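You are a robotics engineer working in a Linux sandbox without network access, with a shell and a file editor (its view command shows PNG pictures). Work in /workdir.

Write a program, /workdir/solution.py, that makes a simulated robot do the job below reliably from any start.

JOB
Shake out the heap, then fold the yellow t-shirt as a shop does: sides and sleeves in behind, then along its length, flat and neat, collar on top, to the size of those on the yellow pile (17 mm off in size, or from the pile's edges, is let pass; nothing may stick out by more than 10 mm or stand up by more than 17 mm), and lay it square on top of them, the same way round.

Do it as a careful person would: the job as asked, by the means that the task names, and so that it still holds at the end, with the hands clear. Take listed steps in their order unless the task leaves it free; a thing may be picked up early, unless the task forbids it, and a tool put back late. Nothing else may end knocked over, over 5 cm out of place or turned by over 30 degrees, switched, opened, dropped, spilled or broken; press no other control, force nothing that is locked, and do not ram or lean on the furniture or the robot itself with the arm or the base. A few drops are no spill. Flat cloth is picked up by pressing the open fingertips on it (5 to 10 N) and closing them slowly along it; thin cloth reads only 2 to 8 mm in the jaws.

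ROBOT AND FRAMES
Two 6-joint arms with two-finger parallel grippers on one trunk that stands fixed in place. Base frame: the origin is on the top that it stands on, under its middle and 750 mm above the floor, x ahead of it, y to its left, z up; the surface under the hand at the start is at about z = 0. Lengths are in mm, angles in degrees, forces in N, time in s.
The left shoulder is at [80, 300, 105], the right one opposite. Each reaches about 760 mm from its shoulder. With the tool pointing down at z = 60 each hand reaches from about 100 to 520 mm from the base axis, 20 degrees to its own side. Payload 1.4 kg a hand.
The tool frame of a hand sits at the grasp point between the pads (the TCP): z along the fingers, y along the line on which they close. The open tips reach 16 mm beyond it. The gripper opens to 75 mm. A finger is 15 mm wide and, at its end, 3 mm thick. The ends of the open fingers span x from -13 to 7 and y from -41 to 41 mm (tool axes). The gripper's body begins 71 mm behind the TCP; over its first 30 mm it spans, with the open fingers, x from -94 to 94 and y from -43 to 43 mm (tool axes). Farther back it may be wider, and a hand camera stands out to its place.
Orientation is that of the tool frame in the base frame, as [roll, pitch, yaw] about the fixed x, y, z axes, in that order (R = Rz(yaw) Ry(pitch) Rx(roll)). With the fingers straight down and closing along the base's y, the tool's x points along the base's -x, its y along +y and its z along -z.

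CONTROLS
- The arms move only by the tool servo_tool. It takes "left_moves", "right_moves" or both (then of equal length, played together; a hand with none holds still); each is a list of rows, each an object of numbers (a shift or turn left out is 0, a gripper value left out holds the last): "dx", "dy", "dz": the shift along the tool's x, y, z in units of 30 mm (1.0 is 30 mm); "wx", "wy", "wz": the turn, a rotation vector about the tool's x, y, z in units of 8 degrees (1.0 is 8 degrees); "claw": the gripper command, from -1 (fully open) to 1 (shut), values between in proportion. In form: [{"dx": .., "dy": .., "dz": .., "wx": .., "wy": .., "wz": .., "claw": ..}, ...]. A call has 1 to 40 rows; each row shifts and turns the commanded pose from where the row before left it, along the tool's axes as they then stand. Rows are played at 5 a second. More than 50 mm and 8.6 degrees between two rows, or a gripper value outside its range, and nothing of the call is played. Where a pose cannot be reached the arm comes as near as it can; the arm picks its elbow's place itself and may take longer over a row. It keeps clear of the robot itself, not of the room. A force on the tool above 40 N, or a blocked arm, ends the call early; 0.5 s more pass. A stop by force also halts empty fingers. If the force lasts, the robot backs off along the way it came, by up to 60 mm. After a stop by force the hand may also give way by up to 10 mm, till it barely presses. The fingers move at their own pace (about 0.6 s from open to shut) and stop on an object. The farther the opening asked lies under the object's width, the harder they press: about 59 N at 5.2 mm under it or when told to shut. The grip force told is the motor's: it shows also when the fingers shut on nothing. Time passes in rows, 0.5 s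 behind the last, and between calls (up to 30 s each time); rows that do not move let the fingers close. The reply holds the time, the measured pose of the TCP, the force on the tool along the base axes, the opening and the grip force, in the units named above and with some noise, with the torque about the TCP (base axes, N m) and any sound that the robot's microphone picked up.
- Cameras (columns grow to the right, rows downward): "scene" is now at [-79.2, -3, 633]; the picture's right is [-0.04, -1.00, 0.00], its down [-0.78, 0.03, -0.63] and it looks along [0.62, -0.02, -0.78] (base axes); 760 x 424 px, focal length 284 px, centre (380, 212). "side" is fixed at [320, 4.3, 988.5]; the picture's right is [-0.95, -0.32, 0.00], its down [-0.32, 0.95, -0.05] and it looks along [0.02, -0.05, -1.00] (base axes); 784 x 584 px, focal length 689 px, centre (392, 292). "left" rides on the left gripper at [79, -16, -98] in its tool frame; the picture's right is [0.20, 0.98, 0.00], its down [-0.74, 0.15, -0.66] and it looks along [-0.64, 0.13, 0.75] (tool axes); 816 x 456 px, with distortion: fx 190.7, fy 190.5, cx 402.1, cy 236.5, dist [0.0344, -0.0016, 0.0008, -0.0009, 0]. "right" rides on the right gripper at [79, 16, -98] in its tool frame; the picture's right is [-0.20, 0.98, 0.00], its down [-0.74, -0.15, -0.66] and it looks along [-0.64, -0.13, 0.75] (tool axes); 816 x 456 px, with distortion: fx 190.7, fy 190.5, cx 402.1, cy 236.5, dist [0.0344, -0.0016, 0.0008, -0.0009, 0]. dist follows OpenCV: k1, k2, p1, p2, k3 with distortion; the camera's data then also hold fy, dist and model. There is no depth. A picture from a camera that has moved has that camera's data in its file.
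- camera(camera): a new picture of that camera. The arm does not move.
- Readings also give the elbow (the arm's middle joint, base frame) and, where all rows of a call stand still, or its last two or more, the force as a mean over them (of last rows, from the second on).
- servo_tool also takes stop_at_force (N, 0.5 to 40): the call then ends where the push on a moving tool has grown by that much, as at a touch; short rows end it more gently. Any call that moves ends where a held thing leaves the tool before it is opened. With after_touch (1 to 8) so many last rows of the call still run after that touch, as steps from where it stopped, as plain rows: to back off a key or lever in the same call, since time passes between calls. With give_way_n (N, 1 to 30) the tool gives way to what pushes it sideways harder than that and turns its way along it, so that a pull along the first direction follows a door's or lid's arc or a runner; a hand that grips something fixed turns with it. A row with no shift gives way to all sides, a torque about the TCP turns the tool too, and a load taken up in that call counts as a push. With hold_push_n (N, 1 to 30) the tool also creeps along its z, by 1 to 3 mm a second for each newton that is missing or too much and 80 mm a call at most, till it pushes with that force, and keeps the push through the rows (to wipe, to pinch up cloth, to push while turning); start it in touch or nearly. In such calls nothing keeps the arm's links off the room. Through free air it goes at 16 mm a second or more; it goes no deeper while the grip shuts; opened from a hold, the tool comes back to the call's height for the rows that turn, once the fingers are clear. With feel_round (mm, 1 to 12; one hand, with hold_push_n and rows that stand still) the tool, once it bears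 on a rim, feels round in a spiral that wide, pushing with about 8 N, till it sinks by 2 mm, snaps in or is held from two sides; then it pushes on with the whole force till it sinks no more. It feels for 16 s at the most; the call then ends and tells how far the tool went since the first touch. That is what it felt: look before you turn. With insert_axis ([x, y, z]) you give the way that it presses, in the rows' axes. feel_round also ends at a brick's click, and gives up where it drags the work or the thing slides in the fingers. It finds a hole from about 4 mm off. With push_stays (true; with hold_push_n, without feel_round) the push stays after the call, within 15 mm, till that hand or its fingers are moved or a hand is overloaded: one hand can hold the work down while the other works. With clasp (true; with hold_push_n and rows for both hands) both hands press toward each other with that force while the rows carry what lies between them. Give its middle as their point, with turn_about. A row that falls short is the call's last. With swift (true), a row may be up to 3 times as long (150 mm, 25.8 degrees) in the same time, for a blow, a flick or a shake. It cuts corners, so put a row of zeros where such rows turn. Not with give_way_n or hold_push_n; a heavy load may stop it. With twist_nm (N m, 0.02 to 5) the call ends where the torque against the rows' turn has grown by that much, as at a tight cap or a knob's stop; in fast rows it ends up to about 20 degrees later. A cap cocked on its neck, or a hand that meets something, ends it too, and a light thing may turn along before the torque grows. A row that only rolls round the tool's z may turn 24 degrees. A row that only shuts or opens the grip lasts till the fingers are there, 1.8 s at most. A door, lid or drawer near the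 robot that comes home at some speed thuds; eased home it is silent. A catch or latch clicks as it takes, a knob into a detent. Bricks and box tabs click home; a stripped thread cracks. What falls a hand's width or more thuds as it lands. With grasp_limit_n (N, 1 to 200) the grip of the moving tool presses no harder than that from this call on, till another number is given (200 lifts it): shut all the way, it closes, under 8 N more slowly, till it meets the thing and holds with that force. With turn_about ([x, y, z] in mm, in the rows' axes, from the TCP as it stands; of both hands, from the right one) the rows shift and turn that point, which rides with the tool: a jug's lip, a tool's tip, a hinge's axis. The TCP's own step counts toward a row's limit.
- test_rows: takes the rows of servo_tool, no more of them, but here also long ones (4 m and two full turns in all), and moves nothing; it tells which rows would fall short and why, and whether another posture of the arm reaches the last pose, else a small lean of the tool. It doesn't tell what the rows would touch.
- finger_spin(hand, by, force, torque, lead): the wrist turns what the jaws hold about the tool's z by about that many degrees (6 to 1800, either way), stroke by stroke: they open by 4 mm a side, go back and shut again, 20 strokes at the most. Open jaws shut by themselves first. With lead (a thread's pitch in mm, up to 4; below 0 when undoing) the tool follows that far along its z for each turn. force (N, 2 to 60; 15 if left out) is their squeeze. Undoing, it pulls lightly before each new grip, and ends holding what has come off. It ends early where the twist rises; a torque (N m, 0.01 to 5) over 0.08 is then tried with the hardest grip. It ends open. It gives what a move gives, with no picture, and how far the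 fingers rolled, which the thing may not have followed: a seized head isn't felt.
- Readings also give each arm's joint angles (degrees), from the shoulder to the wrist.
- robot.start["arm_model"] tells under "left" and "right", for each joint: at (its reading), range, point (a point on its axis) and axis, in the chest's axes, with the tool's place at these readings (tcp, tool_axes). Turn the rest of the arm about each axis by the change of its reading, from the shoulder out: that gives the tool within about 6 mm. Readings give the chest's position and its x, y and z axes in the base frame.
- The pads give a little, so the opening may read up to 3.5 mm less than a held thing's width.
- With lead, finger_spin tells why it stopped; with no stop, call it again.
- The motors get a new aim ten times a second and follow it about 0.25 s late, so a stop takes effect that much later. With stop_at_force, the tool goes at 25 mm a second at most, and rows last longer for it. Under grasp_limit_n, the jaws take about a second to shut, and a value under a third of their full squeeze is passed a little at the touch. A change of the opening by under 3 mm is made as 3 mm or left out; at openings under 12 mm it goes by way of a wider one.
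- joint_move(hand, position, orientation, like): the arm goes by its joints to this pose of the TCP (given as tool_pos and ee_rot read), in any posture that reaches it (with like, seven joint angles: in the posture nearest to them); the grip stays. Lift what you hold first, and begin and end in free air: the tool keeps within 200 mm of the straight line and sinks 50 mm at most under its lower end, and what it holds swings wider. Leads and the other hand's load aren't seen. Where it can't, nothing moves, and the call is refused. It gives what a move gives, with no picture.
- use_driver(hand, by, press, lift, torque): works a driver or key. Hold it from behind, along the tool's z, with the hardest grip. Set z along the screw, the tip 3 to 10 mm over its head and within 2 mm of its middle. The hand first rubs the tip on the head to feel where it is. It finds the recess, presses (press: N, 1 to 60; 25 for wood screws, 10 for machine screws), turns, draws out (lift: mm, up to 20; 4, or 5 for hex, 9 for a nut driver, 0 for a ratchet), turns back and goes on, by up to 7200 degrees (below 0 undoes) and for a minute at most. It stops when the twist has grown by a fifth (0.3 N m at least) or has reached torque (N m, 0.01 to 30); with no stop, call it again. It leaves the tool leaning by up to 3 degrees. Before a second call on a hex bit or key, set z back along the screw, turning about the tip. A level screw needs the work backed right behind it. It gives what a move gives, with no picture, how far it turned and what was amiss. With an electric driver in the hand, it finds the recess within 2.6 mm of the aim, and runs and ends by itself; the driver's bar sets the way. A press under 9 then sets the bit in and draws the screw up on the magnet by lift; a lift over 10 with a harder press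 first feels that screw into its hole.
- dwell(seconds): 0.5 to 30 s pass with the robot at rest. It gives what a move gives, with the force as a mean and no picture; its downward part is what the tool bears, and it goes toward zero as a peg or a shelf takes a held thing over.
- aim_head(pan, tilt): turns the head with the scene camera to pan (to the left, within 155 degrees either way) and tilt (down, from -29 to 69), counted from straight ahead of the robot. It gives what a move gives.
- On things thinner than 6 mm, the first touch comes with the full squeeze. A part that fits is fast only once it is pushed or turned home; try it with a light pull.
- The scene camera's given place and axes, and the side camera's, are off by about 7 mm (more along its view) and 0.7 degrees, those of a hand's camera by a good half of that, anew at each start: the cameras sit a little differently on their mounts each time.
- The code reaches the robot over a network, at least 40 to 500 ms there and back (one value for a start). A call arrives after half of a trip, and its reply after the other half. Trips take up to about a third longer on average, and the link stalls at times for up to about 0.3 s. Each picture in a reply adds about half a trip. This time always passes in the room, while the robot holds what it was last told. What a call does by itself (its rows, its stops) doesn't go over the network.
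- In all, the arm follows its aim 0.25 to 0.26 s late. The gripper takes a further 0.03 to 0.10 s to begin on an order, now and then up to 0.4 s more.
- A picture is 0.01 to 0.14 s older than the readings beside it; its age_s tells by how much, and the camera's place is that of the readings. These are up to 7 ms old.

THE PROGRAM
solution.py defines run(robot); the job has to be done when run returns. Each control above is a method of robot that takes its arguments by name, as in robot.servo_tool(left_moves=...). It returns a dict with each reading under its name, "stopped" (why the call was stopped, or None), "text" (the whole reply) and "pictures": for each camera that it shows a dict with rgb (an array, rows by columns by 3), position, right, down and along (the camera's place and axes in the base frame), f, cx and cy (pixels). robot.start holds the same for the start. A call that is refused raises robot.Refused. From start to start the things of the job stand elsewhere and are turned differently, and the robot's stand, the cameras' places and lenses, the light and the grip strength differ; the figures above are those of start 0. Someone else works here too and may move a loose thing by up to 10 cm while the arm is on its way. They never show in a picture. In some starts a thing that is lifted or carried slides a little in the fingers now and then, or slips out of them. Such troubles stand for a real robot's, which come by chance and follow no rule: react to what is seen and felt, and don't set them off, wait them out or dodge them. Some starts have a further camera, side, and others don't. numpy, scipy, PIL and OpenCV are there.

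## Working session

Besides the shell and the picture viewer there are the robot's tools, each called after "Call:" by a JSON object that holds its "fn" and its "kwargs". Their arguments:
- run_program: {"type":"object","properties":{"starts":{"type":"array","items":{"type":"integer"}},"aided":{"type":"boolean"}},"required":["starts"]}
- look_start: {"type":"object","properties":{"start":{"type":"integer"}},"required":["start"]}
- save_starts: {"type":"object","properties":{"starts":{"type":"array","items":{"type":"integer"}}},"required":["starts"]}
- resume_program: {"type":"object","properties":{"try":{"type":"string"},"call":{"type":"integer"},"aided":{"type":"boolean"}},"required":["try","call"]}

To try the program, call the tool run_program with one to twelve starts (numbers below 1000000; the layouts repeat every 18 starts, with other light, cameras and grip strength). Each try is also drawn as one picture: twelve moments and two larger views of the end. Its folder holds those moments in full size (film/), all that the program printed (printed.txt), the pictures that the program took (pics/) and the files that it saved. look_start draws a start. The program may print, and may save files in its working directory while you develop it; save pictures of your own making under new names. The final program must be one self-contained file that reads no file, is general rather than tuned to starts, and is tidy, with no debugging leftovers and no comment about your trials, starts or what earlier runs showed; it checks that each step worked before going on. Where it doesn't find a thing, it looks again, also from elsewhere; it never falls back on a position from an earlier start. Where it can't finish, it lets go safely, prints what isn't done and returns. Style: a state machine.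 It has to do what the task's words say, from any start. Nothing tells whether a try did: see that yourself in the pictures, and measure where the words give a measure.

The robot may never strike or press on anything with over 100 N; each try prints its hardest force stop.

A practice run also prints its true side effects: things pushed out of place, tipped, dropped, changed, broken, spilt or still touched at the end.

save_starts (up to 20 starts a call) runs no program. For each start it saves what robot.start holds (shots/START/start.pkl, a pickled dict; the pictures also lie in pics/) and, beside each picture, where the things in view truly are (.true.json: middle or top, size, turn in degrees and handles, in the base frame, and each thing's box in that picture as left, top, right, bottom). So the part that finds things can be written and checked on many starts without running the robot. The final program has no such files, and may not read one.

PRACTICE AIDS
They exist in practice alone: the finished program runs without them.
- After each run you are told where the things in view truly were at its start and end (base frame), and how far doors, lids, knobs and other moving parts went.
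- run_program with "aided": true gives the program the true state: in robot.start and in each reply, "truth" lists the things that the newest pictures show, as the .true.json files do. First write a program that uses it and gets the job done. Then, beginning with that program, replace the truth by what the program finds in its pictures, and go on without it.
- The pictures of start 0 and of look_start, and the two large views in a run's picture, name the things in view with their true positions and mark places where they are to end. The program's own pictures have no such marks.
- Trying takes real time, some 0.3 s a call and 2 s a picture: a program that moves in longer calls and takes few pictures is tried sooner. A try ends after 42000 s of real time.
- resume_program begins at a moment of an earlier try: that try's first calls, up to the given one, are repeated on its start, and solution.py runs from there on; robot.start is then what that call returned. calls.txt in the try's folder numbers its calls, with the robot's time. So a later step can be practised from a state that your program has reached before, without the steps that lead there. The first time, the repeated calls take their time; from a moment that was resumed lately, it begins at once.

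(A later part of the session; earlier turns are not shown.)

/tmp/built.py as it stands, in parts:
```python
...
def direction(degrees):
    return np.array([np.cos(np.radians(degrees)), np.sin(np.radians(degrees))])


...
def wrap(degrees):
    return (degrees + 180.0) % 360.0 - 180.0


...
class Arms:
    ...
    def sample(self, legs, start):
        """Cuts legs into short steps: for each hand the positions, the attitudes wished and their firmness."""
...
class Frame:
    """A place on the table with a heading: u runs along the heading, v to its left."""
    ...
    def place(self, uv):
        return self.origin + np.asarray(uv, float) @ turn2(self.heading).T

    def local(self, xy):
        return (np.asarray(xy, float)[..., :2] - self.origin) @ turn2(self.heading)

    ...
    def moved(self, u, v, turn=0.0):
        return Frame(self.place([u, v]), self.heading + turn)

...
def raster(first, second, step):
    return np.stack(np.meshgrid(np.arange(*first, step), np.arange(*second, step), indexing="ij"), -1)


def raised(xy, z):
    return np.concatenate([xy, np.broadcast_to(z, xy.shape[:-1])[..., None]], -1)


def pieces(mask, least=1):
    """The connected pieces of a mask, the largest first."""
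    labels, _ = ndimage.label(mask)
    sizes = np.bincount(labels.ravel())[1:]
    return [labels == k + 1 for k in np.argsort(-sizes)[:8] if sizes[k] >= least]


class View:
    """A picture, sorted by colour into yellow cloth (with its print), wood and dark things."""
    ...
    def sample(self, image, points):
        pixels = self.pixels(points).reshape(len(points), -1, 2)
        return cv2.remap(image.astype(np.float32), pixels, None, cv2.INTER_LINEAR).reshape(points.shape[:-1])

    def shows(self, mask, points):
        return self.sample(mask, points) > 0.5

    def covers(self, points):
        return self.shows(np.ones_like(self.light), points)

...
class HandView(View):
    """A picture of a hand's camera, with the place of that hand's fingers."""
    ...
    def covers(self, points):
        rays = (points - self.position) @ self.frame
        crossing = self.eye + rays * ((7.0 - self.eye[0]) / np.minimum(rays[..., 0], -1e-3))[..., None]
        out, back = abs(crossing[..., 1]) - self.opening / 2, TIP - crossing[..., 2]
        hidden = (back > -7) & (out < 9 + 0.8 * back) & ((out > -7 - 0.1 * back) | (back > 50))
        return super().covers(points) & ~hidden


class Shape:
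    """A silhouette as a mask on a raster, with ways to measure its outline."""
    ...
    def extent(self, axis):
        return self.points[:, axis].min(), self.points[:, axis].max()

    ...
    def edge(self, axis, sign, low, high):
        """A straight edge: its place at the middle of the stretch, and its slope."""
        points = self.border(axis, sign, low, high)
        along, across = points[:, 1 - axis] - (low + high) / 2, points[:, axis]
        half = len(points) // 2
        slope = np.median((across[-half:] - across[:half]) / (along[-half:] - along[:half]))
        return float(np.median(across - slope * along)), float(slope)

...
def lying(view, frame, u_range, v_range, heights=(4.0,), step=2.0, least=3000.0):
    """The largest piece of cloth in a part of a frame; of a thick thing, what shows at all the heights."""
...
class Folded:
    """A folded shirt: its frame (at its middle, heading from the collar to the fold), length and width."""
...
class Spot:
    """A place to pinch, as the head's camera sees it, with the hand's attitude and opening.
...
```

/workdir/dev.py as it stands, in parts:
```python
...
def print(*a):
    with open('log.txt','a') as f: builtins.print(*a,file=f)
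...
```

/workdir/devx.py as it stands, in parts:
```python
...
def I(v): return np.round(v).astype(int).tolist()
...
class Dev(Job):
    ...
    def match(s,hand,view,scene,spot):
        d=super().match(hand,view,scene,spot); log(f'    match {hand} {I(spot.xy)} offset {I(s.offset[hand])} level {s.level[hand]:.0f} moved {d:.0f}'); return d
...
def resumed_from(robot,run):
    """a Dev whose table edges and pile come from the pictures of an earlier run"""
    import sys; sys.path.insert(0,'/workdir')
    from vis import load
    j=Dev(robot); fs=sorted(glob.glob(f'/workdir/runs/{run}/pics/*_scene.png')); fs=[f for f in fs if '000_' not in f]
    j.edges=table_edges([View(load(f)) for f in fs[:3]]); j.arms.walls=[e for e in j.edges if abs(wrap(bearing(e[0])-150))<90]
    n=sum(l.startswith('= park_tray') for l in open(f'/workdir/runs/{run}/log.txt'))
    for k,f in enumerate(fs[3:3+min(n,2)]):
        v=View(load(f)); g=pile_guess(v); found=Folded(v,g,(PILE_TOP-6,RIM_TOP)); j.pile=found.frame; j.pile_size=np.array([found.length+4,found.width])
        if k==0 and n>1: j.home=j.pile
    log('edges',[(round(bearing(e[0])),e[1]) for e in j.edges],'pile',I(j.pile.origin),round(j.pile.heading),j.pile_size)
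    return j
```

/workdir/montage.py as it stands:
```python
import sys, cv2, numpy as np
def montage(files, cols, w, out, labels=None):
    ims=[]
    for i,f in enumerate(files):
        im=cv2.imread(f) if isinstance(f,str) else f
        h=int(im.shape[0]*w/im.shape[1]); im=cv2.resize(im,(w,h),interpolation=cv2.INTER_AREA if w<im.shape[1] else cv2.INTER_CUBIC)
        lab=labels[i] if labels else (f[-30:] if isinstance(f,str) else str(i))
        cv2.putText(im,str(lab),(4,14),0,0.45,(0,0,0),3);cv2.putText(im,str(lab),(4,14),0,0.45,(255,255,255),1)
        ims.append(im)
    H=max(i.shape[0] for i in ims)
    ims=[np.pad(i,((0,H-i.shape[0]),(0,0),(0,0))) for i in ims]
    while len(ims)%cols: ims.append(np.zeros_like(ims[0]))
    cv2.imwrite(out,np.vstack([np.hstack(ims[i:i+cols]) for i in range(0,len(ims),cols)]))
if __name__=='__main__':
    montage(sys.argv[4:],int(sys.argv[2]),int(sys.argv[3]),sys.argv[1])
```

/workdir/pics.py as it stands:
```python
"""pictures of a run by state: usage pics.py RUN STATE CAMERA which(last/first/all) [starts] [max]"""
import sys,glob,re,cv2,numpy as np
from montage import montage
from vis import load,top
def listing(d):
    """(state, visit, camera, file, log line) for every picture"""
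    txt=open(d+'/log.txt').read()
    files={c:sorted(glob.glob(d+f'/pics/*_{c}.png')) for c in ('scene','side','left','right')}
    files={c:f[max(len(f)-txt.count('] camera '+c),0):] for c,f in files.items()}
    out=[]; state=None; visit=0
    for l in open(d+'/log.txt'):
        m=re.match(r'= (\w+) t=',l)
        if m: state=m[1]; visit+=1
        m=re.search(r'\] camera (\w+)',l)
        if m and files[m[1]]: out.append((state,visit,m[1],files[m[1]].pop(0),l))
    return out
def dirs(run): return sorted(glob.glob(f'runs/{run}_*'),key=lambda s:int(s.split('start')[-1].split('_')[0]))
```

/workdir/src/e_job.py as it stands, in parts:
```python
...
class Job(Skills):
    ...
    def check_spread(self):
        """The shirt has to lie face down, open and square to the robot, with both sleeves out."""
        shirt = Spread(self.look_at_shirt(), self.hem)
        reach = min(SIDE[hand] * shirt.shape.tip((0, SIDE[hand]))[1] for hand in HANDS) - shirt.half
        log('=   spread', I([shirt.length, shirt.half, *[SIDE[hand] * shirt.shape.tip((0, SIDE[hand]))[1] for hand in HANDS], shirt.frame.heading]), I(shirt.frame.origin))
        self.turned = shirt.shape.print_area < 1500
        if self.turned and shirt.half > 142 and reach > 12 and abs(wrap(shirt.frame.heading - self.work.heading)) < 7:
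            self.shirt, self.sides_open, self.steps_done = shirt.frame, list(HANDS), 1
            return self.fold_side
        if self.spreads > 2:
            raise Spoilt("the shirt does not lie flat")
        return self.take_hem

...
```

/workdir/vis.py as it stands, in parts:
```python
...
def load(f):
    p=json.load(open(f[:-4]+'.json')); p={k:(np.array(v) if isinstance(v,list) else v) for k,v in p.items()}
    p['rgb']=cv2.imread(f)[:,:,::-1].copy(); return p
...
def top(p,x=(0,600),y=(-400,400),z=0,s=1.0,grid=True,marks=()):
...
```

View /workdir/v/a.png

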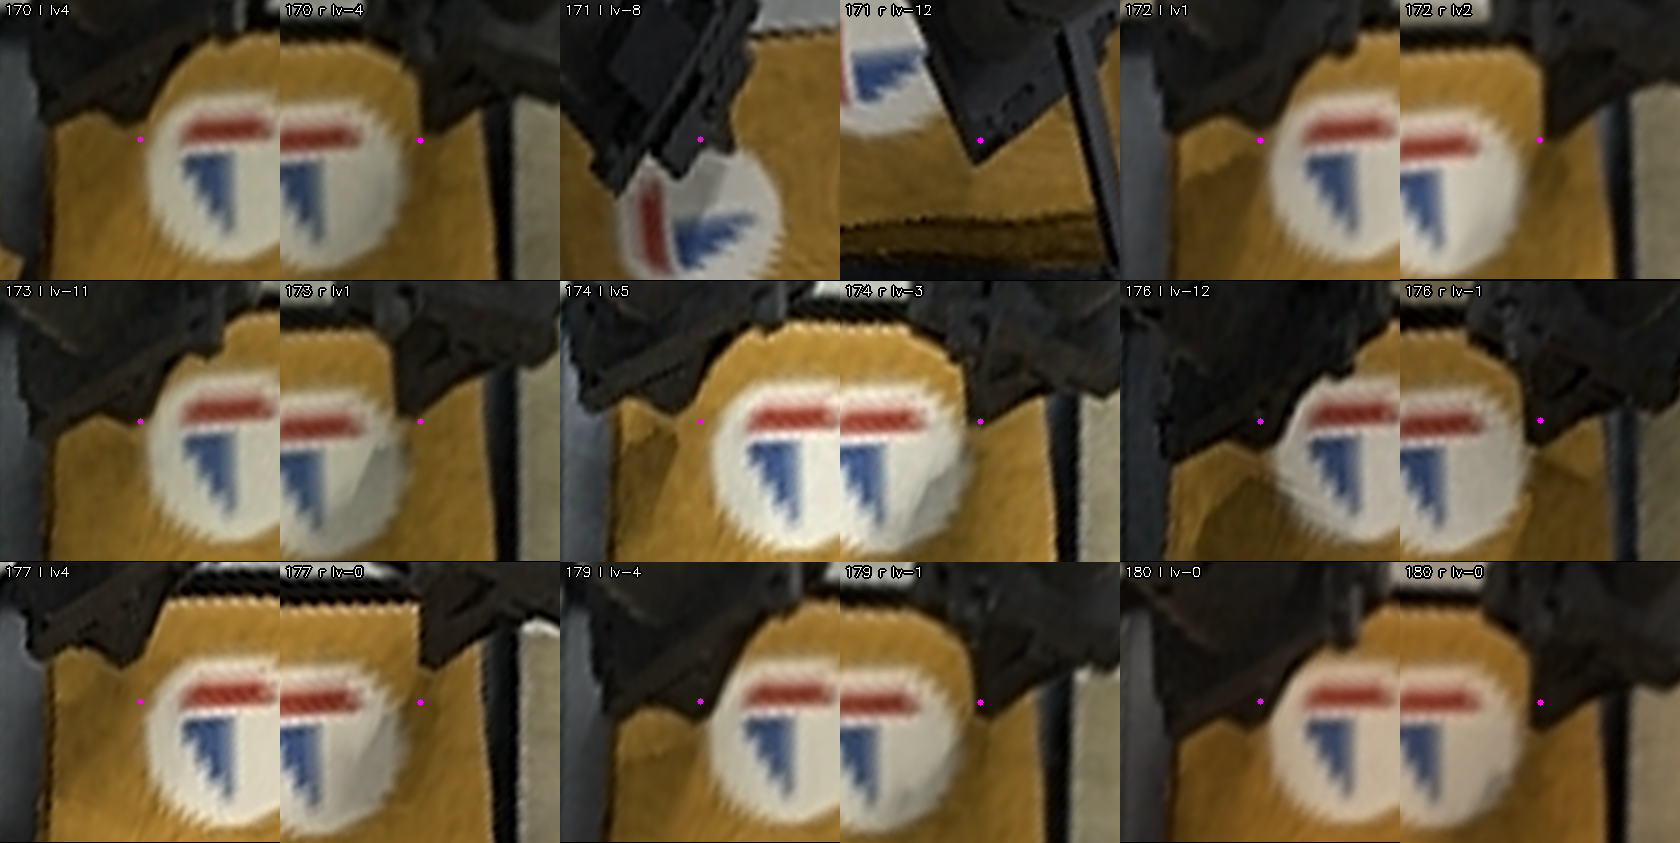

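```bash
cd /workdir && cat > /tmp/tipv.py <<'E'
import sys; sys.path.insert(0,'/workdir')
exec(open('/workdir/devx.py').read())
from pics import dirs; from vis import top; from montage import montage
def P(p): return {k:(np.array(v) if isinstance(v,(list,tuple)) else v) for k,v in p.items() if v is not None}
class S(Skills):
    def __init__(s): s.offset={h:np.zeros(2) for h in HANDS}; s.level={h:0. for h in HANDS}
ims=[];lab=[]
for d in dirs('063'):
    if not os.path.exists(d+'/out.pkl') or '171' in d: continue
    o=pickle.load(open(d+'/out.pkl','rb')); n=d.split('start')[-1]
    bare=View(o['scene']); pile=Frame(*o['pile']); line=n
    for h in HANDS:
        v=View(o[h]['scene']); tcp,fr=o[h]['pose']; read=(tcp+fr@[7,0,TIP])[:2]-3*direction(pile.heading)
        grid=raster((-50.,70),(-60.,60),1.0); pts=raised(Frame(read,pile.heading).place(grid),PILE_TOP)
        m=(v.sample(v.light,pts)<0.5*bare.sample(bare.light,pts))&~v.shows(v.cloth,pts)&bare.shows(bare.cloth,pts)
        m=pieces(ndimage.binary_opening(m,np.ones((3,3))))[0]
        t=Shape(m,grid).tip((-1,-0.4*SIDE[h]),2.0); seen=Frame(read,pile.heading).place(t)
        s=S(); s.level[h]=o[h]['level']; res=[]
        for key,pose in (('hand','hover_pose'),('hand2','pose')):
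            s.offset[h]=np.zeros(2)
            try:
                for _ in range(2): s.match(h,HandView(o[h][key],*o[h][pose],0.0),bare,Spot(o[h]['xy'],np.zeros(3),0,(PILE_TOP,),44,o[h]['focus']))
                res.append(I(s.offset[h]))
            except Trouble: res.append(None)
        line+=f" | {h[0]} tip {I(read-seen)} match {res} lv {o[h]['level']:.0f} err {I(tcp-o[h]['cmd'])}"
        im=top(P(o[h]['scene']),(read[0]-70,read[0]+70),(read[1]-70,read[1]+70),46,0.5,False,[seen])
        for q in Frame(read,pile.heading).place(grid[m&~ndimage.binary_erosion(m)]): 
            r,c=int((read[0]+70-q[0])/.5),int((read[1]+70-q[1])/.5)
            if 0<=r<280 and 0<=c<280: im[r,c]=(0,255,0)
        ims.append(im); lab.append(f"{n} {h[0]}")
    print(line)
montage([np.clip(i*1.2,0,255).astype(np.uint8) for i in ims],6,280,'v/a.png',lab)
E
python /tmp/tipv.py
```

```text
170 | l tip [-17, 4] match [[-6, -6], None] lv 4 err [4, -5, 12] | r tip [-10, 2] match [[0, 3], [3, -4]] lv -4 err [2, 0, 7]
172 | l tip [-12, 15] match [[6, 22], [-39, 32]] lv 1 err [4, -1, 9] | r tip [-10, 5] match [[4, 9], [6, -2]] lv 2 err [4, -1, 10]
173 | l tip [-8, 7] match [None, [-36, 27]] lv -11 err [2, -2, 7] | r tip [-6, -13] match [[2, -6], [3, -14]] lv 1 err [3, -1, 9]
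174 | l tip [-9, -6] match [[12, 9], [-38, 21]] lv 5 err [5, 0, 13] | r tip [-3, -7] match [[6, -8], [8, -12]] lv -3 err [3, -1, 5]
176 | l tip [9, 16] match [[21, 34], [-36, 36]] lv -12 err [3, 0, 7] | r tip [9, -13] match [[18, -9], [14, -14]] lv -1 err [4, 0, 7]
177 | l tip [-25, 0] match [None, [-39, 33]] lv 4 err [3, -2, 12] | r tip [-24, 0] match [[-14, -2], [-12, -8]] lv -0 err [2, -2, 8]
179 | l tip [1, 13] match [None, [-36, 28]] lv -4 err [4, -2, 7] | r tip [0, -1] match [[9, 6], [12, -6]] lv -1 err [3, -2, 7]
180 | l tip [3, 12] match [None, [-38, 34]] lv -0 err [5, -3, 8] | r tip [5, -3] match [[15, 3], [10, -2]] lv -0 err [2, -1, 8]
```

View /workdir/v/a.png

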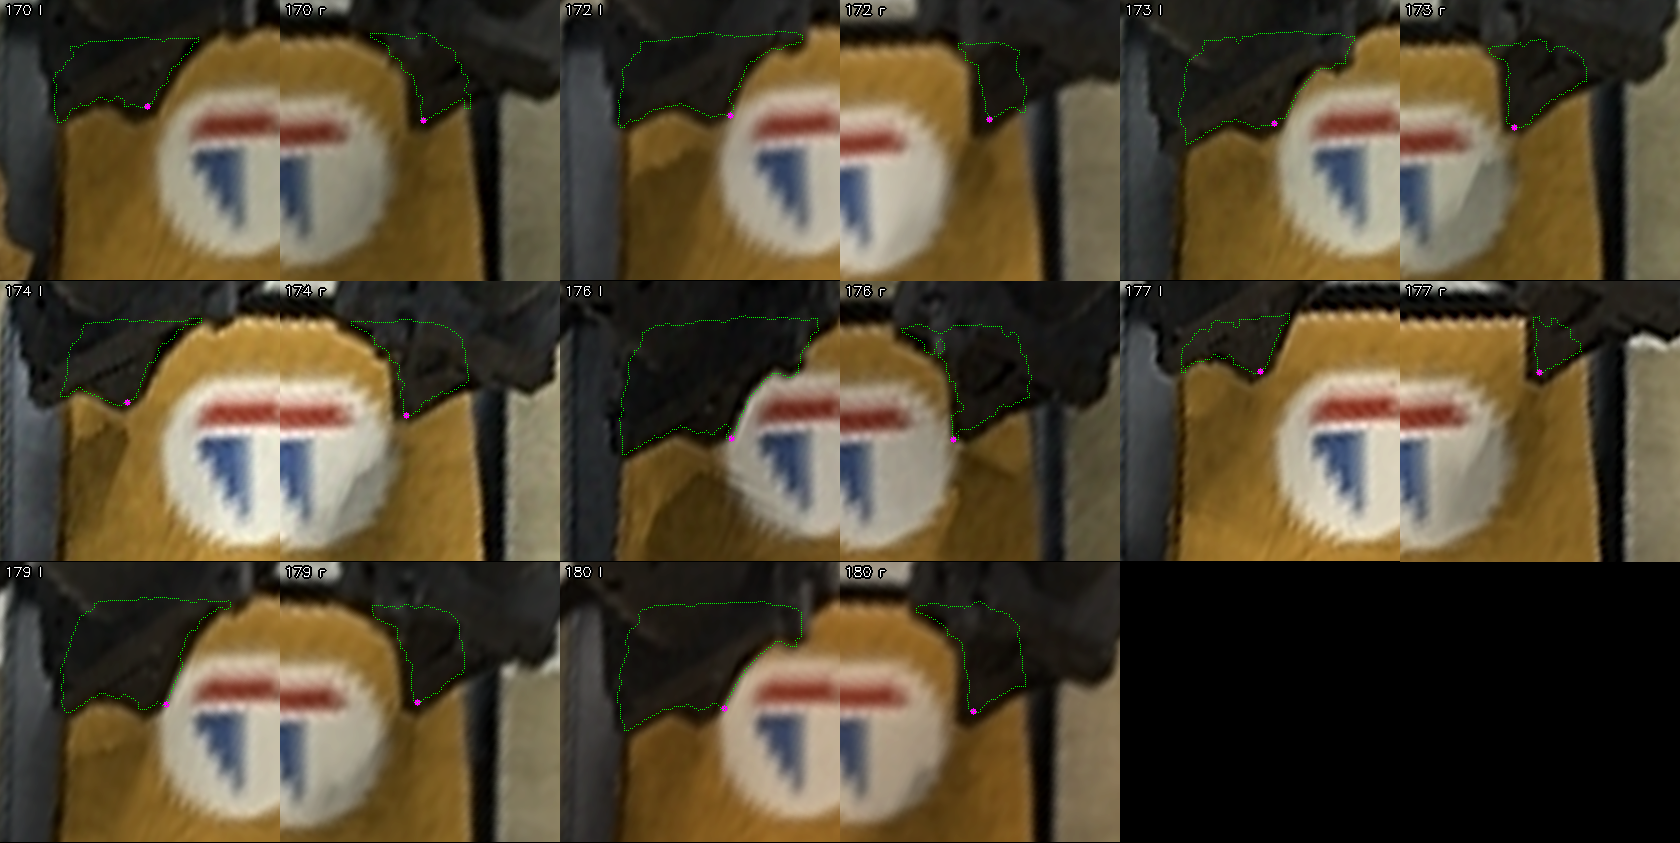

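```bash
cd /workdir && sed -i 's/m=(v.sample(v.light,pts)<0.5\*bare.sample(bare.light,pts))&~v.shows(v.cloth,pts)&bare.shows(bare.cloth,pts)/m=(v.sample(v.light,pts)<0.48*np.median(bare.light[bare.cloth]))\&bare.shows(bare.cloth\&~bare.ink,pts)/' /tmp/tipv.py && python /tmp/tipv.py
```

```text
170 | l tip [-8, 3] match [[-6, -6], None] lv 4 err [4, -5, 12] | r tip [-2, -2] match [[0, 3], [3, -4]] lv -4 err [2, 0, 7]
172 | l tip [-6, 8] match [[6, 22], [-39, 32]] lv 1 err [4, -1, 9] | r tip [4, -1] match [[4, 9], [6, -2]] lv 2 err [4, -1, 10]
173 | l tip [52, -38] match [None, [-36, 27]] lv -11 err [2, -2, 7] | r tip [-2, -14] match [[2, -6], [3, -14]] lv 1 err [3, -1, 9]
174 | l tip [-5, -5] match [[12, 9], [-38, 21]] lv 5 err [5, 0, 13] | r tip [1, -8] match [[6, -8], [8, -12]] lv -3 err [3, -1, 5]
176 | l tip [14, 7] match [[21, 34], [-36, 36]] lv -12 err [3, 0, 7] | r tip [12, -7] match [[18, -9], [14, -14]] lv -1 err [4, 0, 7]
177 | l tip [-18, 0] match [None, [-39, 33]] lv 4 err [3, -2, 12] | r tip [-15, -2] match [[-14, -2], [-12, -8]] lv -0 err [2, -2, 8]
179 | l tip [52, -38] match [None, [-36, 28]] lv -4 err [4, -2, 7] | r tip [8, -5] match [[9, 6], [12, -6]] lv -1 err [3, -2, 7]
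180 | l tip [52, -37] match [None, [-38, 34]] lv -0 err [5, -3, 8] | r tip [15, -7] match [[15, 3], [10, -2]] lv -0 err [2, -1, 8]
```

View /workdir/v/a.png

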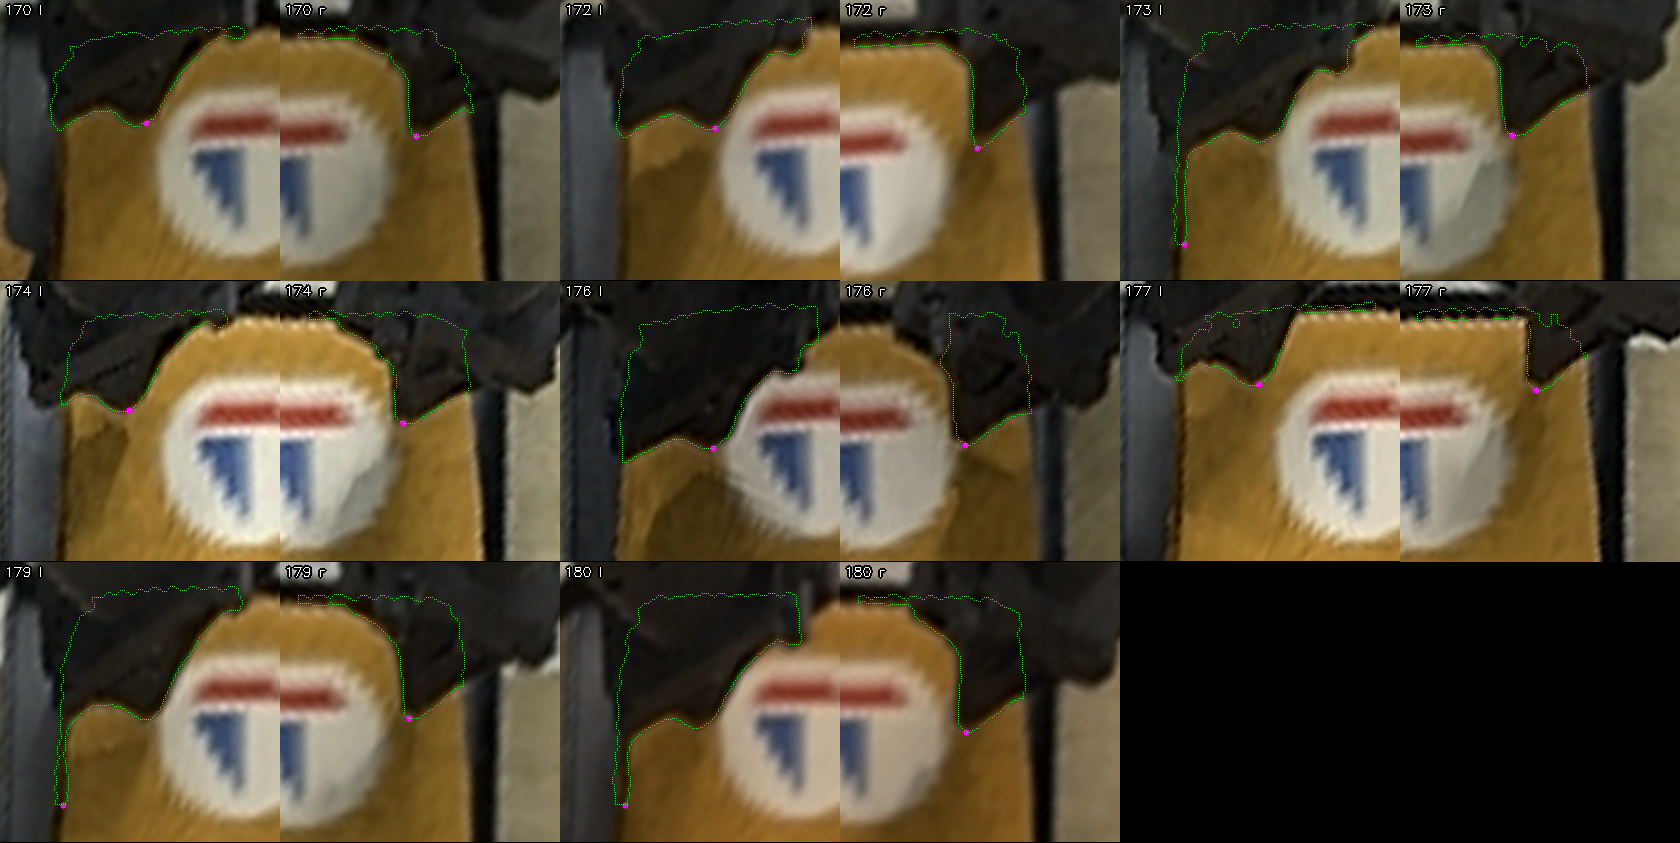

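```bash
cd /workdir && cat > /tmp/pilef.py <<'E'
import sys; sys.path.insert(0,'/workdir')
exec(open('/workdir/devx.py').read())
from pics import dirs
def boxed(view, frame, heights):
    for _ in range(3):
        shape = lying(view, frame, (-170, 170), (-150, 150), heights, 1.5)
        (near, far), (right, left) = shape.extent(0), shape.extent(1)
        middle = (left + right) / 2
        sides = [shape.edge(1, sign, 0.7 * near + 0.3 * far, 0.1 * near + 0.9 * far) for sign in (1, -1)]
        fold = shape.edge(0, 1, middle - 0.33 * (left - right), middle + 0.33 * (left - right))
        sl=[sides[0][1],sides[1][1],-fold[1]]
        turn = np.degrees(np.arctan(np.median(sl)))
        frame = frame.moved((fold[0] + near) / 2, middle, turn)
    return frame, fold[0]-near, left-right, np.degrees(sl)
R=[]
for d in dirs('063'):
    if not os.path.exists(d+'/out.pkl') or '171' in d: continue
    o=pickle.load(open(d+'/out.pkl','rb')); n=d.split('start')[-1]
    t=[t for t in o['truth'] if t['name']=='folded yellow t-shirt'][0]; T=Frame(t['centre'],t['yaw']-90)
    old=Frame(*o['pile']); row=[*T.local(old.origin),wrap(old.heading-T.heading)]
    for v,hs in ((View(o['scene']),(PILE_TOP-6,RIM_TOP)),(View(o['scene']),(PILE_TOP-6,)),(View(o['above']),(PILE_TOP-13,))):
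        f,L,W,sl=boxed(v,old,hs); row+=[*T.local(f.origin),wrap(f.heading-T.heading),L,W]
    print(n,I(row),sl); R.append(row)
print(np.mean(R,0)); print(np.std(R,0))
R=[]
for d in sorted(glob.glob('shots/*')):
    st=pickle.load(open(d+'/start.pkl','rb')); t=[t for t in json.load(open(d+'/pics/000_scene.true.json'))['things'] if t['name']=='folded yellow t-shirt'][0]; T=Frame(t['centre'],t['yaw']-90)
    if 'side' not in st['pictures']: continue
    v=View(st['pictures']['side'])
    if not v.covers(raised(T.box(140,115),30)).all(): continue
    try:
        old=Folded(v,T,(33.,)); f,L,W,sl=boxed(v,T,(33.,))
    except Trouble: continue
    R.append([*T.local(old.frame.origin),wrap(old.frame.heading-T.heading),old.length,old.width,*T.local(f.origin),wrap(f.heading-T.heading),L,W,*sl])
print(len(R),np.median(R,0),np.std(R,0))
E
python /tmp/pilef.py
```

```text
170 [3, -4, 1, 3, -1, 2, 223, 196, -17, 40, 7, 222, 285, 0, 1, 1, 221, 186] [-2.5  5.1 -0. ]
172 [3, -8, 1, 3, -5, 1, 226, 195, -2, -3, 1, 235, 198, 26, -4, -1, 230, 189] [-1.2  2.5 -0. ]
173 [3, 7, 3, 3, 9, 2, 226, 195, -2, 10, 2, 236, 198, 14, 1, 0, 230, 190] [-1.2  3.7 -0. ]
174 [-2, 5, 1, -3, 8, 1, 228, 195, -8, 10, 2, 238, 198, -2, 3, 0, 221, 184] [-1.3  5.1 -0. ]
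176 [-7, 5, 0, -7, 6, 0, 221, 192, -13, 8, 0, 232, 195, 4, 0, 2, 221, 184] [-2.5  2.5 -0. ]
177 [16, -5, 2, 16, -1, 2, 229, 196, 10, 0, 2, 238, 200, 14, -3, 1, 223, 184] [-2.5  2.5 -0. ]
179 [-3, -3, 3, -2, -2, 0, 220, 192, -7, 0, 0, 232, 195, 14, 0, 3, 224, 186] [-1.2  3.7 -0. ]
180 [-11, -1, 3, -10, 1, 0, 217, 189, -15, 2, 0, 229, 192, 13, -14, 3, 224, 184] [-3.8  2.5 -0. ]
[  0.4  -0.5   1.9   0.3   1.9   1.2 223.6 193.9  -6.7   8.4   1.9 232.5 207.6  10.4  -1.9   1.  224.4 186.2]
[ 7.6  5.1  1.   7.3  4.8  0.9  4.   2.5  8.1 12.7  2.1  5.1 29.4  8.7  4.8  1.4  3.6  2.2]
27 [ -0.8   4.7   0.  222.9 179.2  -0.6   4.5   0.  222.8 192.   -4.5   3.8   0. ] [ 7.7 16.1 10.7 14.3 27.2  9.9 14.2  2.8 18.8 22.2  3.4 19.2 34.8]
```

```bash
cd /workdir && for n in 170 174 178; do sed -n '/^= sight_pile/,/^= return_tray/p' runs/062_start$n/log.txt | grep -v "TRUTH\|camera\|aim_head" | cut -c1-230; done
```

```text
= sight_pile t=313.5 #134
 #135 [3656s t=315.3]    | l1 [270,320,400] e[0,0,0] a[62,6,5] F[0,0,0] g21.6/0 | r1 [270,-320,400] e[0,0,0] a[62,-6,-5] F[0,0,-1] g15.9/0
 #137 [3659s t=319.9]    | r14 [431,-280,285] e[-1,1,2] a[29,15,-87] F[0,0,1] g18.9/0
 #139 [3664s t=326.6]    | r23 [442,-281,100] e[1,0,3] a[8,21,95] F[1,1,0] g60.9/0
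 #141 [3667s t=329.2]    | r5 [443,-280,63] e[2,1,11] a[8,21,95] F[3,-1,6] g60.9/0
    match right [441, -281] offset [-2, 3] level -4 moved 3
 #142 [3671s t=333.1]    | r14 [331,-318,231] e[1,2,1] a[26,-2,-4] F[-3,-1,-3] g60.9/0
 #143 [3673s t=336.9]    | l14 [436,-169,97] e[1,0,1] a[12,-42,-91] F[6,-7,1] g60.0/0
 #145 [3677s t=339.9]    | l7 [444,-181,72] e[9,-12,30] a[12,-42,-91] F[1,-1,5] g60.0/0
    match left [435, -169] offset [4, 10] level 5 moved 11
 #146 [3681s t=343.6]    | l14 [332,320,230] e[2,0,0] a[26,2,4] F[0,0,0] g60.0/0
= stack t=343.6 #146
=   fold end [-108, 73]
=   fold end [-102, -73]
 #149 [3686s t=350.1]    | l15 [292,70,70] e[2,0,1] a[26,-42,-102] F[0,0,2] g63.0/0 | r15 [304,-67,68] e[1,0,3] a[31,20,95] F[1,1,1] g63.9/0
    match left [306, 75] offset [-16, -2] level 6 moved 3
    match right [311, -71] offset [-9, 6] level 1 moved 2
 #152 [3694s t=353.3]    | l4 [290,73,37] e[0,0,6] a[26,-42,-102] F[-5,6,11] g63.0/0 | r4 [302,-66,33] e[0,0,7] a[31,20,95] F[-4,-2,8] g63.9/0
    match left [306, 75] offset [-15, -4] level 4 moved 3
    match right [311, -71] offset [-9, 6] level -0 moved 0
 #153 [3815s t=360.6]    | l6 [307,70,31] e[3,-3,6] a[26,-42,-102] F[0,0,1] g6.9/14 | r6 [318,-64,26] e[1,2,5] a[31,20,95] F[-1,-1,1] g7.8/21
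=   across [76, -74]
 #154 [3909s t=366.1]    | l21 [261,-153,279] e[-4,-5,-1] a[50,-43,-109] F[-1,4,-3] g6.6/12 | r21 [264,-301,269] e[-3,4,-2] a[49,26,104] F[1,2,1] g7.5/20
 #156 [3988s t=370.8]    | l15 [449,-144,95] e[-1,-6,8] a[12,-39,-91] F[-1,2,2] g6.3/11 | r15 [455,-291,84] e[3,4,6] a[10,20,95] F[0,1,1] g7.2/19
 #158 [4059s t=377.6]    | l26 [272,319,399] e[2,-1,-1] a[62,6,5] F[0,-2,-3] g21.9/0 | r26 [270,-321,400] e[0,-1,0] a[62,-6,-5] F[0,2,-3] g22.2/0
= check_stack t=377.6 #158
 #160 [4063s t=382.0]    | r14 [431,-282,284] e[-1,-1,1] a[29,15,-87] F[0,0,0] g19.2/0
 #162 [4066s t=386.3]    | l12 [271,319,399] e[1,-1,-1] a[62,6,5] F[0,-1,-1] g21.9/0 | r12 [271,-321,400] e[1,-1,0] a[62,-6,-5] F[0,-1,-4] g19.2/0
=   stacked bare [222, 179] print [-12, 1] over [6, 4, 6, 4, 6, 12, -10] bulge 5
= return_tray t=386.3 #162
= sight_pile t=333.8 #160
 #161 [3744s t=335.3]    | l1 [270,320,399] e[0,0,-1] a[62,6,5] F[0,0,-1] g21.4/0 | r1 [270,-320,400] e[0,0,0] a[62,-6,-5] F[0,1,0] g15.6/0
 #163 [3747s t=339.4]    | r14 [431,-282,281] e[1,1,-2] a[30,14,-88] F[-1,0,-1] g18.3/0
 #165 [3752s t=345.4]    | r23 [442,-282,96] e[2,2,-1] a[9,20,94] F[1,-1,1] g60.1/0
 #167 [3754s t=347.7]    | r5 [442,-282,62] e[2,1,11] a[9,20,94] F[0,1,6] g60.1/0
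    match right [440, -284] offset [4, -6] level -5 moved 8
 #168 [3758s t=351.3]    | r14 [334,-319,230] e[4,1,0] a[26,-2,-4] F[4,-1,3] g60.1/0
 #169 [3760s t=355.0]    | l14 [433,-174,94] e[-4,-2,-3] a[11,-42,-92] F[5,-4,2] g59.7/0
 #171 [3764s t=357.7]    | l7 [443,-186,72] e[7,-14,31] a[11,-42,-92] F[1,-2,5] g59.7/0
    match left [436, -172] offset [9, 9] level 5 moved 13
 #172 [3768s t=361.3]    | l14 [333,320,227] e[3,0,-3] a[26,2,4] F[-3,0,-3] g59.7/0
= stack t=361.3 #172
=   fold end [-104, 74]
=   fold end [-104, -74]
 #175 [3772s t=367.0]    | l14 [301,75,71] e[-1,-2,2] a[25,-41,-104] F[1,0,2] g62.8/0 | r14 [298,-65,62] e[1,2,0] a[32,16,92] F[0,1,3] g63.2/0
    match left [301, 86] offset [2, -4] level 6 moved 4
    match right [292, -63] offset [6, -6] level -1 moved 2
 #178 [3778s t=369.5]    | l4 [302,79,37] e[0,-2,6] a[25,-41,-104] F[-4,2,8] g62.8/0 | r4 [299,-67,32] e[1,2,7] a[32,16,92] F[-4,-2,8] g62.8/0
    match left [301, 86] offset [2, -8] level 4 moved 3
    match right [292, -63] offset [6, -4] level -2 moved 2
 #179 [3906s t=376.7]    | l6 [319,78,31] e[2,-3,5] a[25,-41,-104] F[-1,0,2] g8.6/14 | r6 [316,-67,25] e[3,4,5] a[32,16,92] F[-2,-1,2] g8.6/17
=   across [79, -76]
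 #180 [3982s t=381.7]    | l20 [266,-149,281] e[-3,-3,1] a[50,-42,-109] F[2,-6,3] g8.2/12 | r20 [267,-308,269] e[-3,7,-1] a[55,22,101] F[0,-2,2] g7.8/15
 #182 [4054s t=386.0]    | l15 [455,-147,93] e[-1,-7,6] a[11,-37,-92] F[-4,3,-1] g8.2/11 | r15 [461,-306,82] e[4,3,5] a[11,18,94] F[0,2,3] g7.4/13
 #184 [4121s t=392.4]    | l26 [271,321,398] e[1,1,-2] a[62,6,5] F[0,-2,-3] g22.2/0 | r26 [271,-318,402] e[1,2,2] a[62,-6,-5] F[1,-1,-1] g21.8/0
= check_stack t=392.4 #184
 #186 [4124s t=396.5]    | r14 [432,-281,282] e[1,2,0] a[30,14,-88] F[0,0,0] g21.8/0
 #188 [4127s t=400.1]    | l12 [270,321,398] e[0,1,-2] a[62,6,5] F[0,-1,0] g22.2/0 | r12 [271,-321,400] e[1,-1,0] a[62,-6,-5] F[1,-1,-1] g21.8/0
=   stacked bare [220, 178] print [10, 4] over [5, 11, 4, 1, 12, 14, -14] bulge 5
= return_tray t=400.1 #188
= sight_pile t=399.1 #199
 #200 [4434s t=400.4]    | l1 [270,318,401] e[0,-2,1] a[62,6,5] F[1,1,0] g22.3/0 | r1 [271,-320,400] e[1,0,0] a[62,-6,-5] F[0,-2,-1] g16.4/0
 #203 [4437s t=405.6]    | r14 [422,-269,284] e[0,0,2] a[29,16,-84] F[0,0,0] g19.2/0
 #205 [4440s t=411.4]    | r23 [432,-269,100] e[3,1,3] a[8,21,97] F[2,0,1] g58.3/0
 #207 [4443s t=413.5]    | r5 [433,-268,62] e[3,1,10] a[8,21,97] F[0,0,6] g58.3/0
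    match right [430, -269] offset [2, 12] level -5 moved 12
 #208 [4446s t=417.3]    | r15 [331,-318,231] e[1,2,1] a[26,-2,-4] F[-1,1,-1] g58.3/0
 #209 [4448s t=420.8]    | l14 [418,-159,101] e[0,-1,5] a[12,-39,-88] F[-6,5,-2] g60.5/0
 #211 [4451s t=423.1]    | l6 [424,-168,67] e[6,-10,25] a[12,-39,-88] F[2,-3,6] g60.5/0
    match left [419, -158] offset [0, 12] level 0 moved 12
 #212 [4454s t=426.7]    | l14 [331,320,231] e[1,0,1] a[26,2,4] F[0,-1,-2] g60.5/0
= stack t=426.7 #212
=   fold end [-106, 68]
=   fold end [-106, -66]
 #215 [4459s t=432.9]    | l15 [266,89,70] e[-2,-2,1] a[26,-38,-97] F[2,-2,2] g63.2/0 | r15 [271,-39,67] e[1,1,3] a[28,25,101] F[0,0,1] g64.2/0
    match left [276, 88] offset [-8, 3] level 6 moved 2
    match right [288, -46] offset [-18, 8] level 1 moved 2
 #218 [4461s t=435.4]    | l5 [268,90,36] e[-1,-1,6] a[30,-41,-97] F[-3,3,8] g63.2/0 | r5 [271,-37,31] e[1,1,5] a[28,25,101] F[-2,-1,5] g64.2/0
 #219 [4462s t=436.4]    | l1 [268,90,36] e[-1,-1,8] a[30,-41,-97] F[-7,8,13] g63.2/0 | r1 [272,-37,31] e[2,1,8] a[28,25,101] F[-3,-2,6] g64.2/0
    match left [276, 88] offset [-6, 0] level 3 moved 3
    match right [288, -46] offset [-16, 10] level -3 moved 3
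 #220 [4530s t=443.6]    | l6 [287,90,31] e[2,-4,7] a[30,-41,-97] F[-2,0,1] g7.4/28 | r6 [285,-36,25] e[2,2,5] a[28,25,101] F[-1,0,2] g7.1/25
=   across [71, -71]
 #221 [4586s t=448.7]    | l21 [241,-150,273] e[-7,-2,-2] a[50,-44,-108] F[0,5,-4] g7.1/27 | r21 [263,-285,267] e[-1,3,-4] a[47,31,108] F[1,3,-1] g6.8/24
 #223 [4635s t=452.9]    | l15 [427,-133,89] e[-2,-4,6] a[14,-41,-89] F[-3,2,-1] g6.8/25 | r15 [446,-267,83] e[2,4,6] a[4,23,98] F[-1,0,2] g6.5/22
 #225 [4678s t=459.5]    | l27 [270,320,402] e[0,0,2] a[62,6,5] F[0,0,2] g22.0/0 | r27 [272,-320,403] e[2,0,3] a[62,-6,-5] F[0,2,3] g22.3/0
= check_stack t=459.5 #225
 #227 [4682s t=463.3]    | r14 [423,-269,283] e[0,0,0] a[29,16,-84] F[0,0,0] g19.2/0
 #229 [4684s t=466.9]    | l12 [270,320,402] e[0,0,2] a[62,6,5] F[0,0,-1] g22.0/0 | r12 [270,-318,401] e[0,2,1] a[62,-6,-5] F[0,3,-5] g19.2/0
=   stacked bare [225, 182] print [-5, 11] over [11, 1, 9, 0, 4, 13, -14] bulge 9
= return_tray t=466.9 #229
```

```bash
cd /workdir && for r in 055 061 062; do for d in runs/${r}_*; do grep -h "^=   \(spread\|strip\|bundle\)" $d/log.txt | cut -c4-150 | sed "s|^|$(basename $d) |"; done; done; cat seqv.py
```

```text
055_start144  spread [408, 161, 214, 208, -1] [179, -3]
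055_start144  strip [407, 86, 3] [172, -10] [[91, -87], [85, -85], [83, -85], [83, -95]]
055_start144  bundle [210, 172, 183] [409, 8] pile [237, 195]
055_start145  spread [381, 157, 202, 250, 3] [157, -2]
055_start145  strip [384, 91, 3] [151, -2] [[85, -83], [92, -91], [94, -93], [98, -93]]
055_start145  bundle [233, 190, 183] [380, 2] pile [233, 193]
055_start146  spread [369, 160, 206, 244, 3] [155, -5]
055_start146  strip [379, 89, 3] [152, -2] [[83, -82], [90, -90], [95, -95], [109, -97]]
055_start146  bundle [215, 194, 187] [379, 5] pile [231, 192]
055_start147  spread [368, 148, 162, 186, -2] [163, -9]
055_start147  strip [372, 96, -8] [150, 8] [[84, -82], [99, -96], [105, -95], [80, -61]]
055_start148  spread [394, 156, 208, 192, -3] [140, -5]
055_start148  strip [400, 89, -7] [133, 11] [[80, -76], [89, -93], [97, -90], [105, -87]]
055_start148  bundle [204, 185, 176] [342, -8] pile [231, 190]
055_start149  spread [362, 158, 190, 198, 3] [166, 3]
055_start149  strip [395, 91, 4] [168, -3] [[84, -87], [93, -91], [93, -95], [77, -88]]
055_start149  bundle [215, 194, 184] [405, 16] pile [223, 191]
055_start150  spread [395, 159, 190, 202, 6] [158, -2]
055_start150  strip [400, 91, 6] [146, -2] [[91, -85], [91, -92], [91, -94], [91, -107]]
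055_start150  bundle [223, 207, 190] [372, 22] pile [231, 194]
055_start151  spread [355, 159, 204, 188, -2] [150, 1]
055_start151  strip [397, 88, -4] [160, 6] [[80, -78], [89, -90], [92, -91], [93, -111]]
055_start151  strip [397, 89, -4] [157, 6] [[79, -81], [91, -91], [93, -91], [96, -111]]
055_start151  bundle [217, 203, 160] [394, -9] pile [232, 192]
055_start152  spread [416, 155, 194, 198, 1] [164, 7]
055_start152  strip [407, 89, -3] [166, 26] [[75, -80], [89, -90], [99, -92], [110, -99]]
055_start152  bundle [236, 209, 181] [407, 10] pile [236, 197]
055_start153  spread [392, 154, 226, 190, 2] [144, 6]
055_start153  strip [399, 88, 2] [141, 0] [[78, -82], [89, -88], [95, -89], [98, -85]]
055_start153  strip [396, 89, 3] [145, -2] [[76, -86], [89, -89], [94, -91], [96, -87]]
055_start153  bundle [235, 192, 183] [366, 17] pile [232, 192]
055_start154  spread [376, 157, 210, 192, -3] [168, 7]
055_start154  strip [384, 94, -2] [154, 7] [[84, -78], [94, -94], [94, -101], [99, -97]]
055_start154  strip [384, 94, -2] [154, 7] [[85, -78], [94, -94], [95, -101], [99, -97]]
055_start154  bundle [194, 202, 206] [377, 19] pile [234, 192]
055_start155  spread [443, 159, 216, 208, 7] [147, -20]
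055_start155  strip [442, 86, 7] [142, -30] [[77, -82], [86, -85], [91, -91], [93, -99]]
055_start155  bundle [214, 185, 195] [383, 3] pile [232, 191]
061_start157  spread [448, 160, 210, 178, -1] [120, -3]
061_start157  strip [445, 91, -1] [119, -7] [[84, -89], [92, -91], [95, -98], [98, -107]]
061_start160  spread [401, 159, 200, 242, 15] [124, 5]
061_start160  spread [398, 157, 192, 236, 13] [131, 0]
061_start160  spread [396, 158, 188, 242, 16] [132, -1]
061_start163  spread [377, 153, 208, 188, 0] [143, -8]
061_start163  strip [390, 94, 1] [140, -12] [[91, -94], [96, -96], [94, -95], [90, -94]]
061_start163  bundle [214, 195, 176] [403, -3] misfit [-9, 12] bulge 4
061_start164  spread [400, 149, 196, 196, 4] [129, -3]
061_start164  strip [407, 86, 6] [127, -14] [[85, -82], [86, -86], [88, -90], [85, -98]]
061_start164  bundle [210, 181, 184] [387, 9] misfit [-10, 3] bulge 5
061_start167  spread [383, 156, 240, 198, -2] [135, 2]
061_start167  strip [398, 92, -3] [130, -1] [[89, -89], [91, -93], [94, -91], [93, -89]]
061_start167  bundle [208, 185, 178] [392, -13] misfit [-13, 0] bulge 3
062_start169  spread [399, 161, 256, 246, -3] [139, 13]
062_start169  strip [416, 88, -4] [136, 14] [[79, -82], [89, -87], [93, -91], [98, -93]]
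062_start169  bundle [220, 193, 174] [418, -4] misfit [-9, 3] bulge 3
062_start170  spread [445, 159, 198, 200, 0] [143, 0]
062_start170  strip [441, 91, 1] [143, -1] [[89, -87], [91, -91], [94, -93], [95, -94]]
062_start170  bundle [207, 189, 180] [407, 3] misfit [-17, 3] bulge 4
062_start173  spread [451, 160, 190, 238, 7] [129, -21]
062_start173  strip [443, 89, 7] [128, -24] [[85, -84], [89, -89], [95, -93], [99, -97]]
062_start173  bundle [216, 195, 189] [404, 3] misfit [-8, 8] bulge 3
062_start174  spread [434, 160, 210, 168, 0] [127, 9]
062_start174  spread [442, 160, 190, 184, 1] [125, 5]
062_start174  strip [429, 92, -1] [125, 10] [[84, -83], [93, -93], [100, -97], [109, -102]]
062_start174  bundle [212, 204, 177] [394, 6] misfit [-14, 19] bulge 2
062_start175  spread [439, 159, 238, 162, 1] [141, 17]
062_start177  spread [394, 161, 244, 250, 2] [146, 9]
062_start177  strip [407, 87, 1] [140, 16] [[83, -83], [88, -88], [91, -89], [92, -89]]
062_start177  bundle [217, 188, 179] [414, 20] misfit [-8, -1] bulge 3
062_start178  spread [444, 157, 240, 212, 4] [136, 6]
062_start178  strip [444, 88, 6] [130, 2] [[86, -85], [89, -87], [89, -91], [87, -96]]
062_start178  strip [438, 88, 6] [128, 0] [[84, -85], [88, -87], [91, -89], [89, -95]]
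062_start178  strip [440, 87, 6] [119, -1] [[83, -83], [88, -87], [90, -89], [90, -93]]
062_start178  bundle [214, 182, 186] [383, 30] misfit [-7, -5] bulge 5
"""seqv.py RUN starts: side pictures of the folding, from above"""
import sys; from pics import *
ims=[];lab=[]
for d in dirs(sys.argv[1]):
    n=d.split('start')[-1]
    if len(sys.argv)>2 and n not in sys.argv[2].split(','): continue
    A=listing(d); row=[]
    f=lambda st,c:[e[3] for e in A if e[0]==st and e[2]==c]
    cam='side' if f('check_spread','side') else 'scene'
    for st,k,z in (('check_spread',-1,4),('fold_length',0,10),('fold_length',-1,10),('flatten',0,18),('check_folded',0,18)):
        p=f(st,cam)
        row.append(top(load(p[k]),(90,590),(-250,250),z,1.0) if p else np.zeros((500,500,3),np.uint8)); lab.append(n+' '+st)
    ims+=row
montage([np.clip(i*1.2,0,255).astype(np.uint8) for i in ims],5,400,'v/a.png',lab)
```

```bash
cd /workdir && cat > /tmp/sv.py <<'E'
import sys; sys.path.insert(0,'/workdir')
from pics import *
ims=[];lab=[]
for n in sys.argv[1].split(','):
    d='runs/'+n.replace('_','_start'); A=listing(d)
    f=lambda st,c:[e[3] for e in A if e[0]==st and e[2]==c]
    cam='side' if f('check_spread','side') else 'scene'
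    for st,k,z,c in (('check_spread',-1,4,cam),('fold_side',-1,6,'scene'),('fold_length',0,10,cam)):
        p=f(st,c); ims.append(top(load(p[k]),(100,620),(-260,260),z,1.0) if p else np.zeros((520,520,3),np.uint8)); lab.append(n+' '+st)
montage([np.clip(i*1.25,0,255).astype(np.uint8) for i in ims],6,330,'v/a.png',lab)
E
python /tmp/sv.py 062_174,061_157,055_152,055_151,055_150,055_146,062_170,062_178
```

```text
(no output)
```

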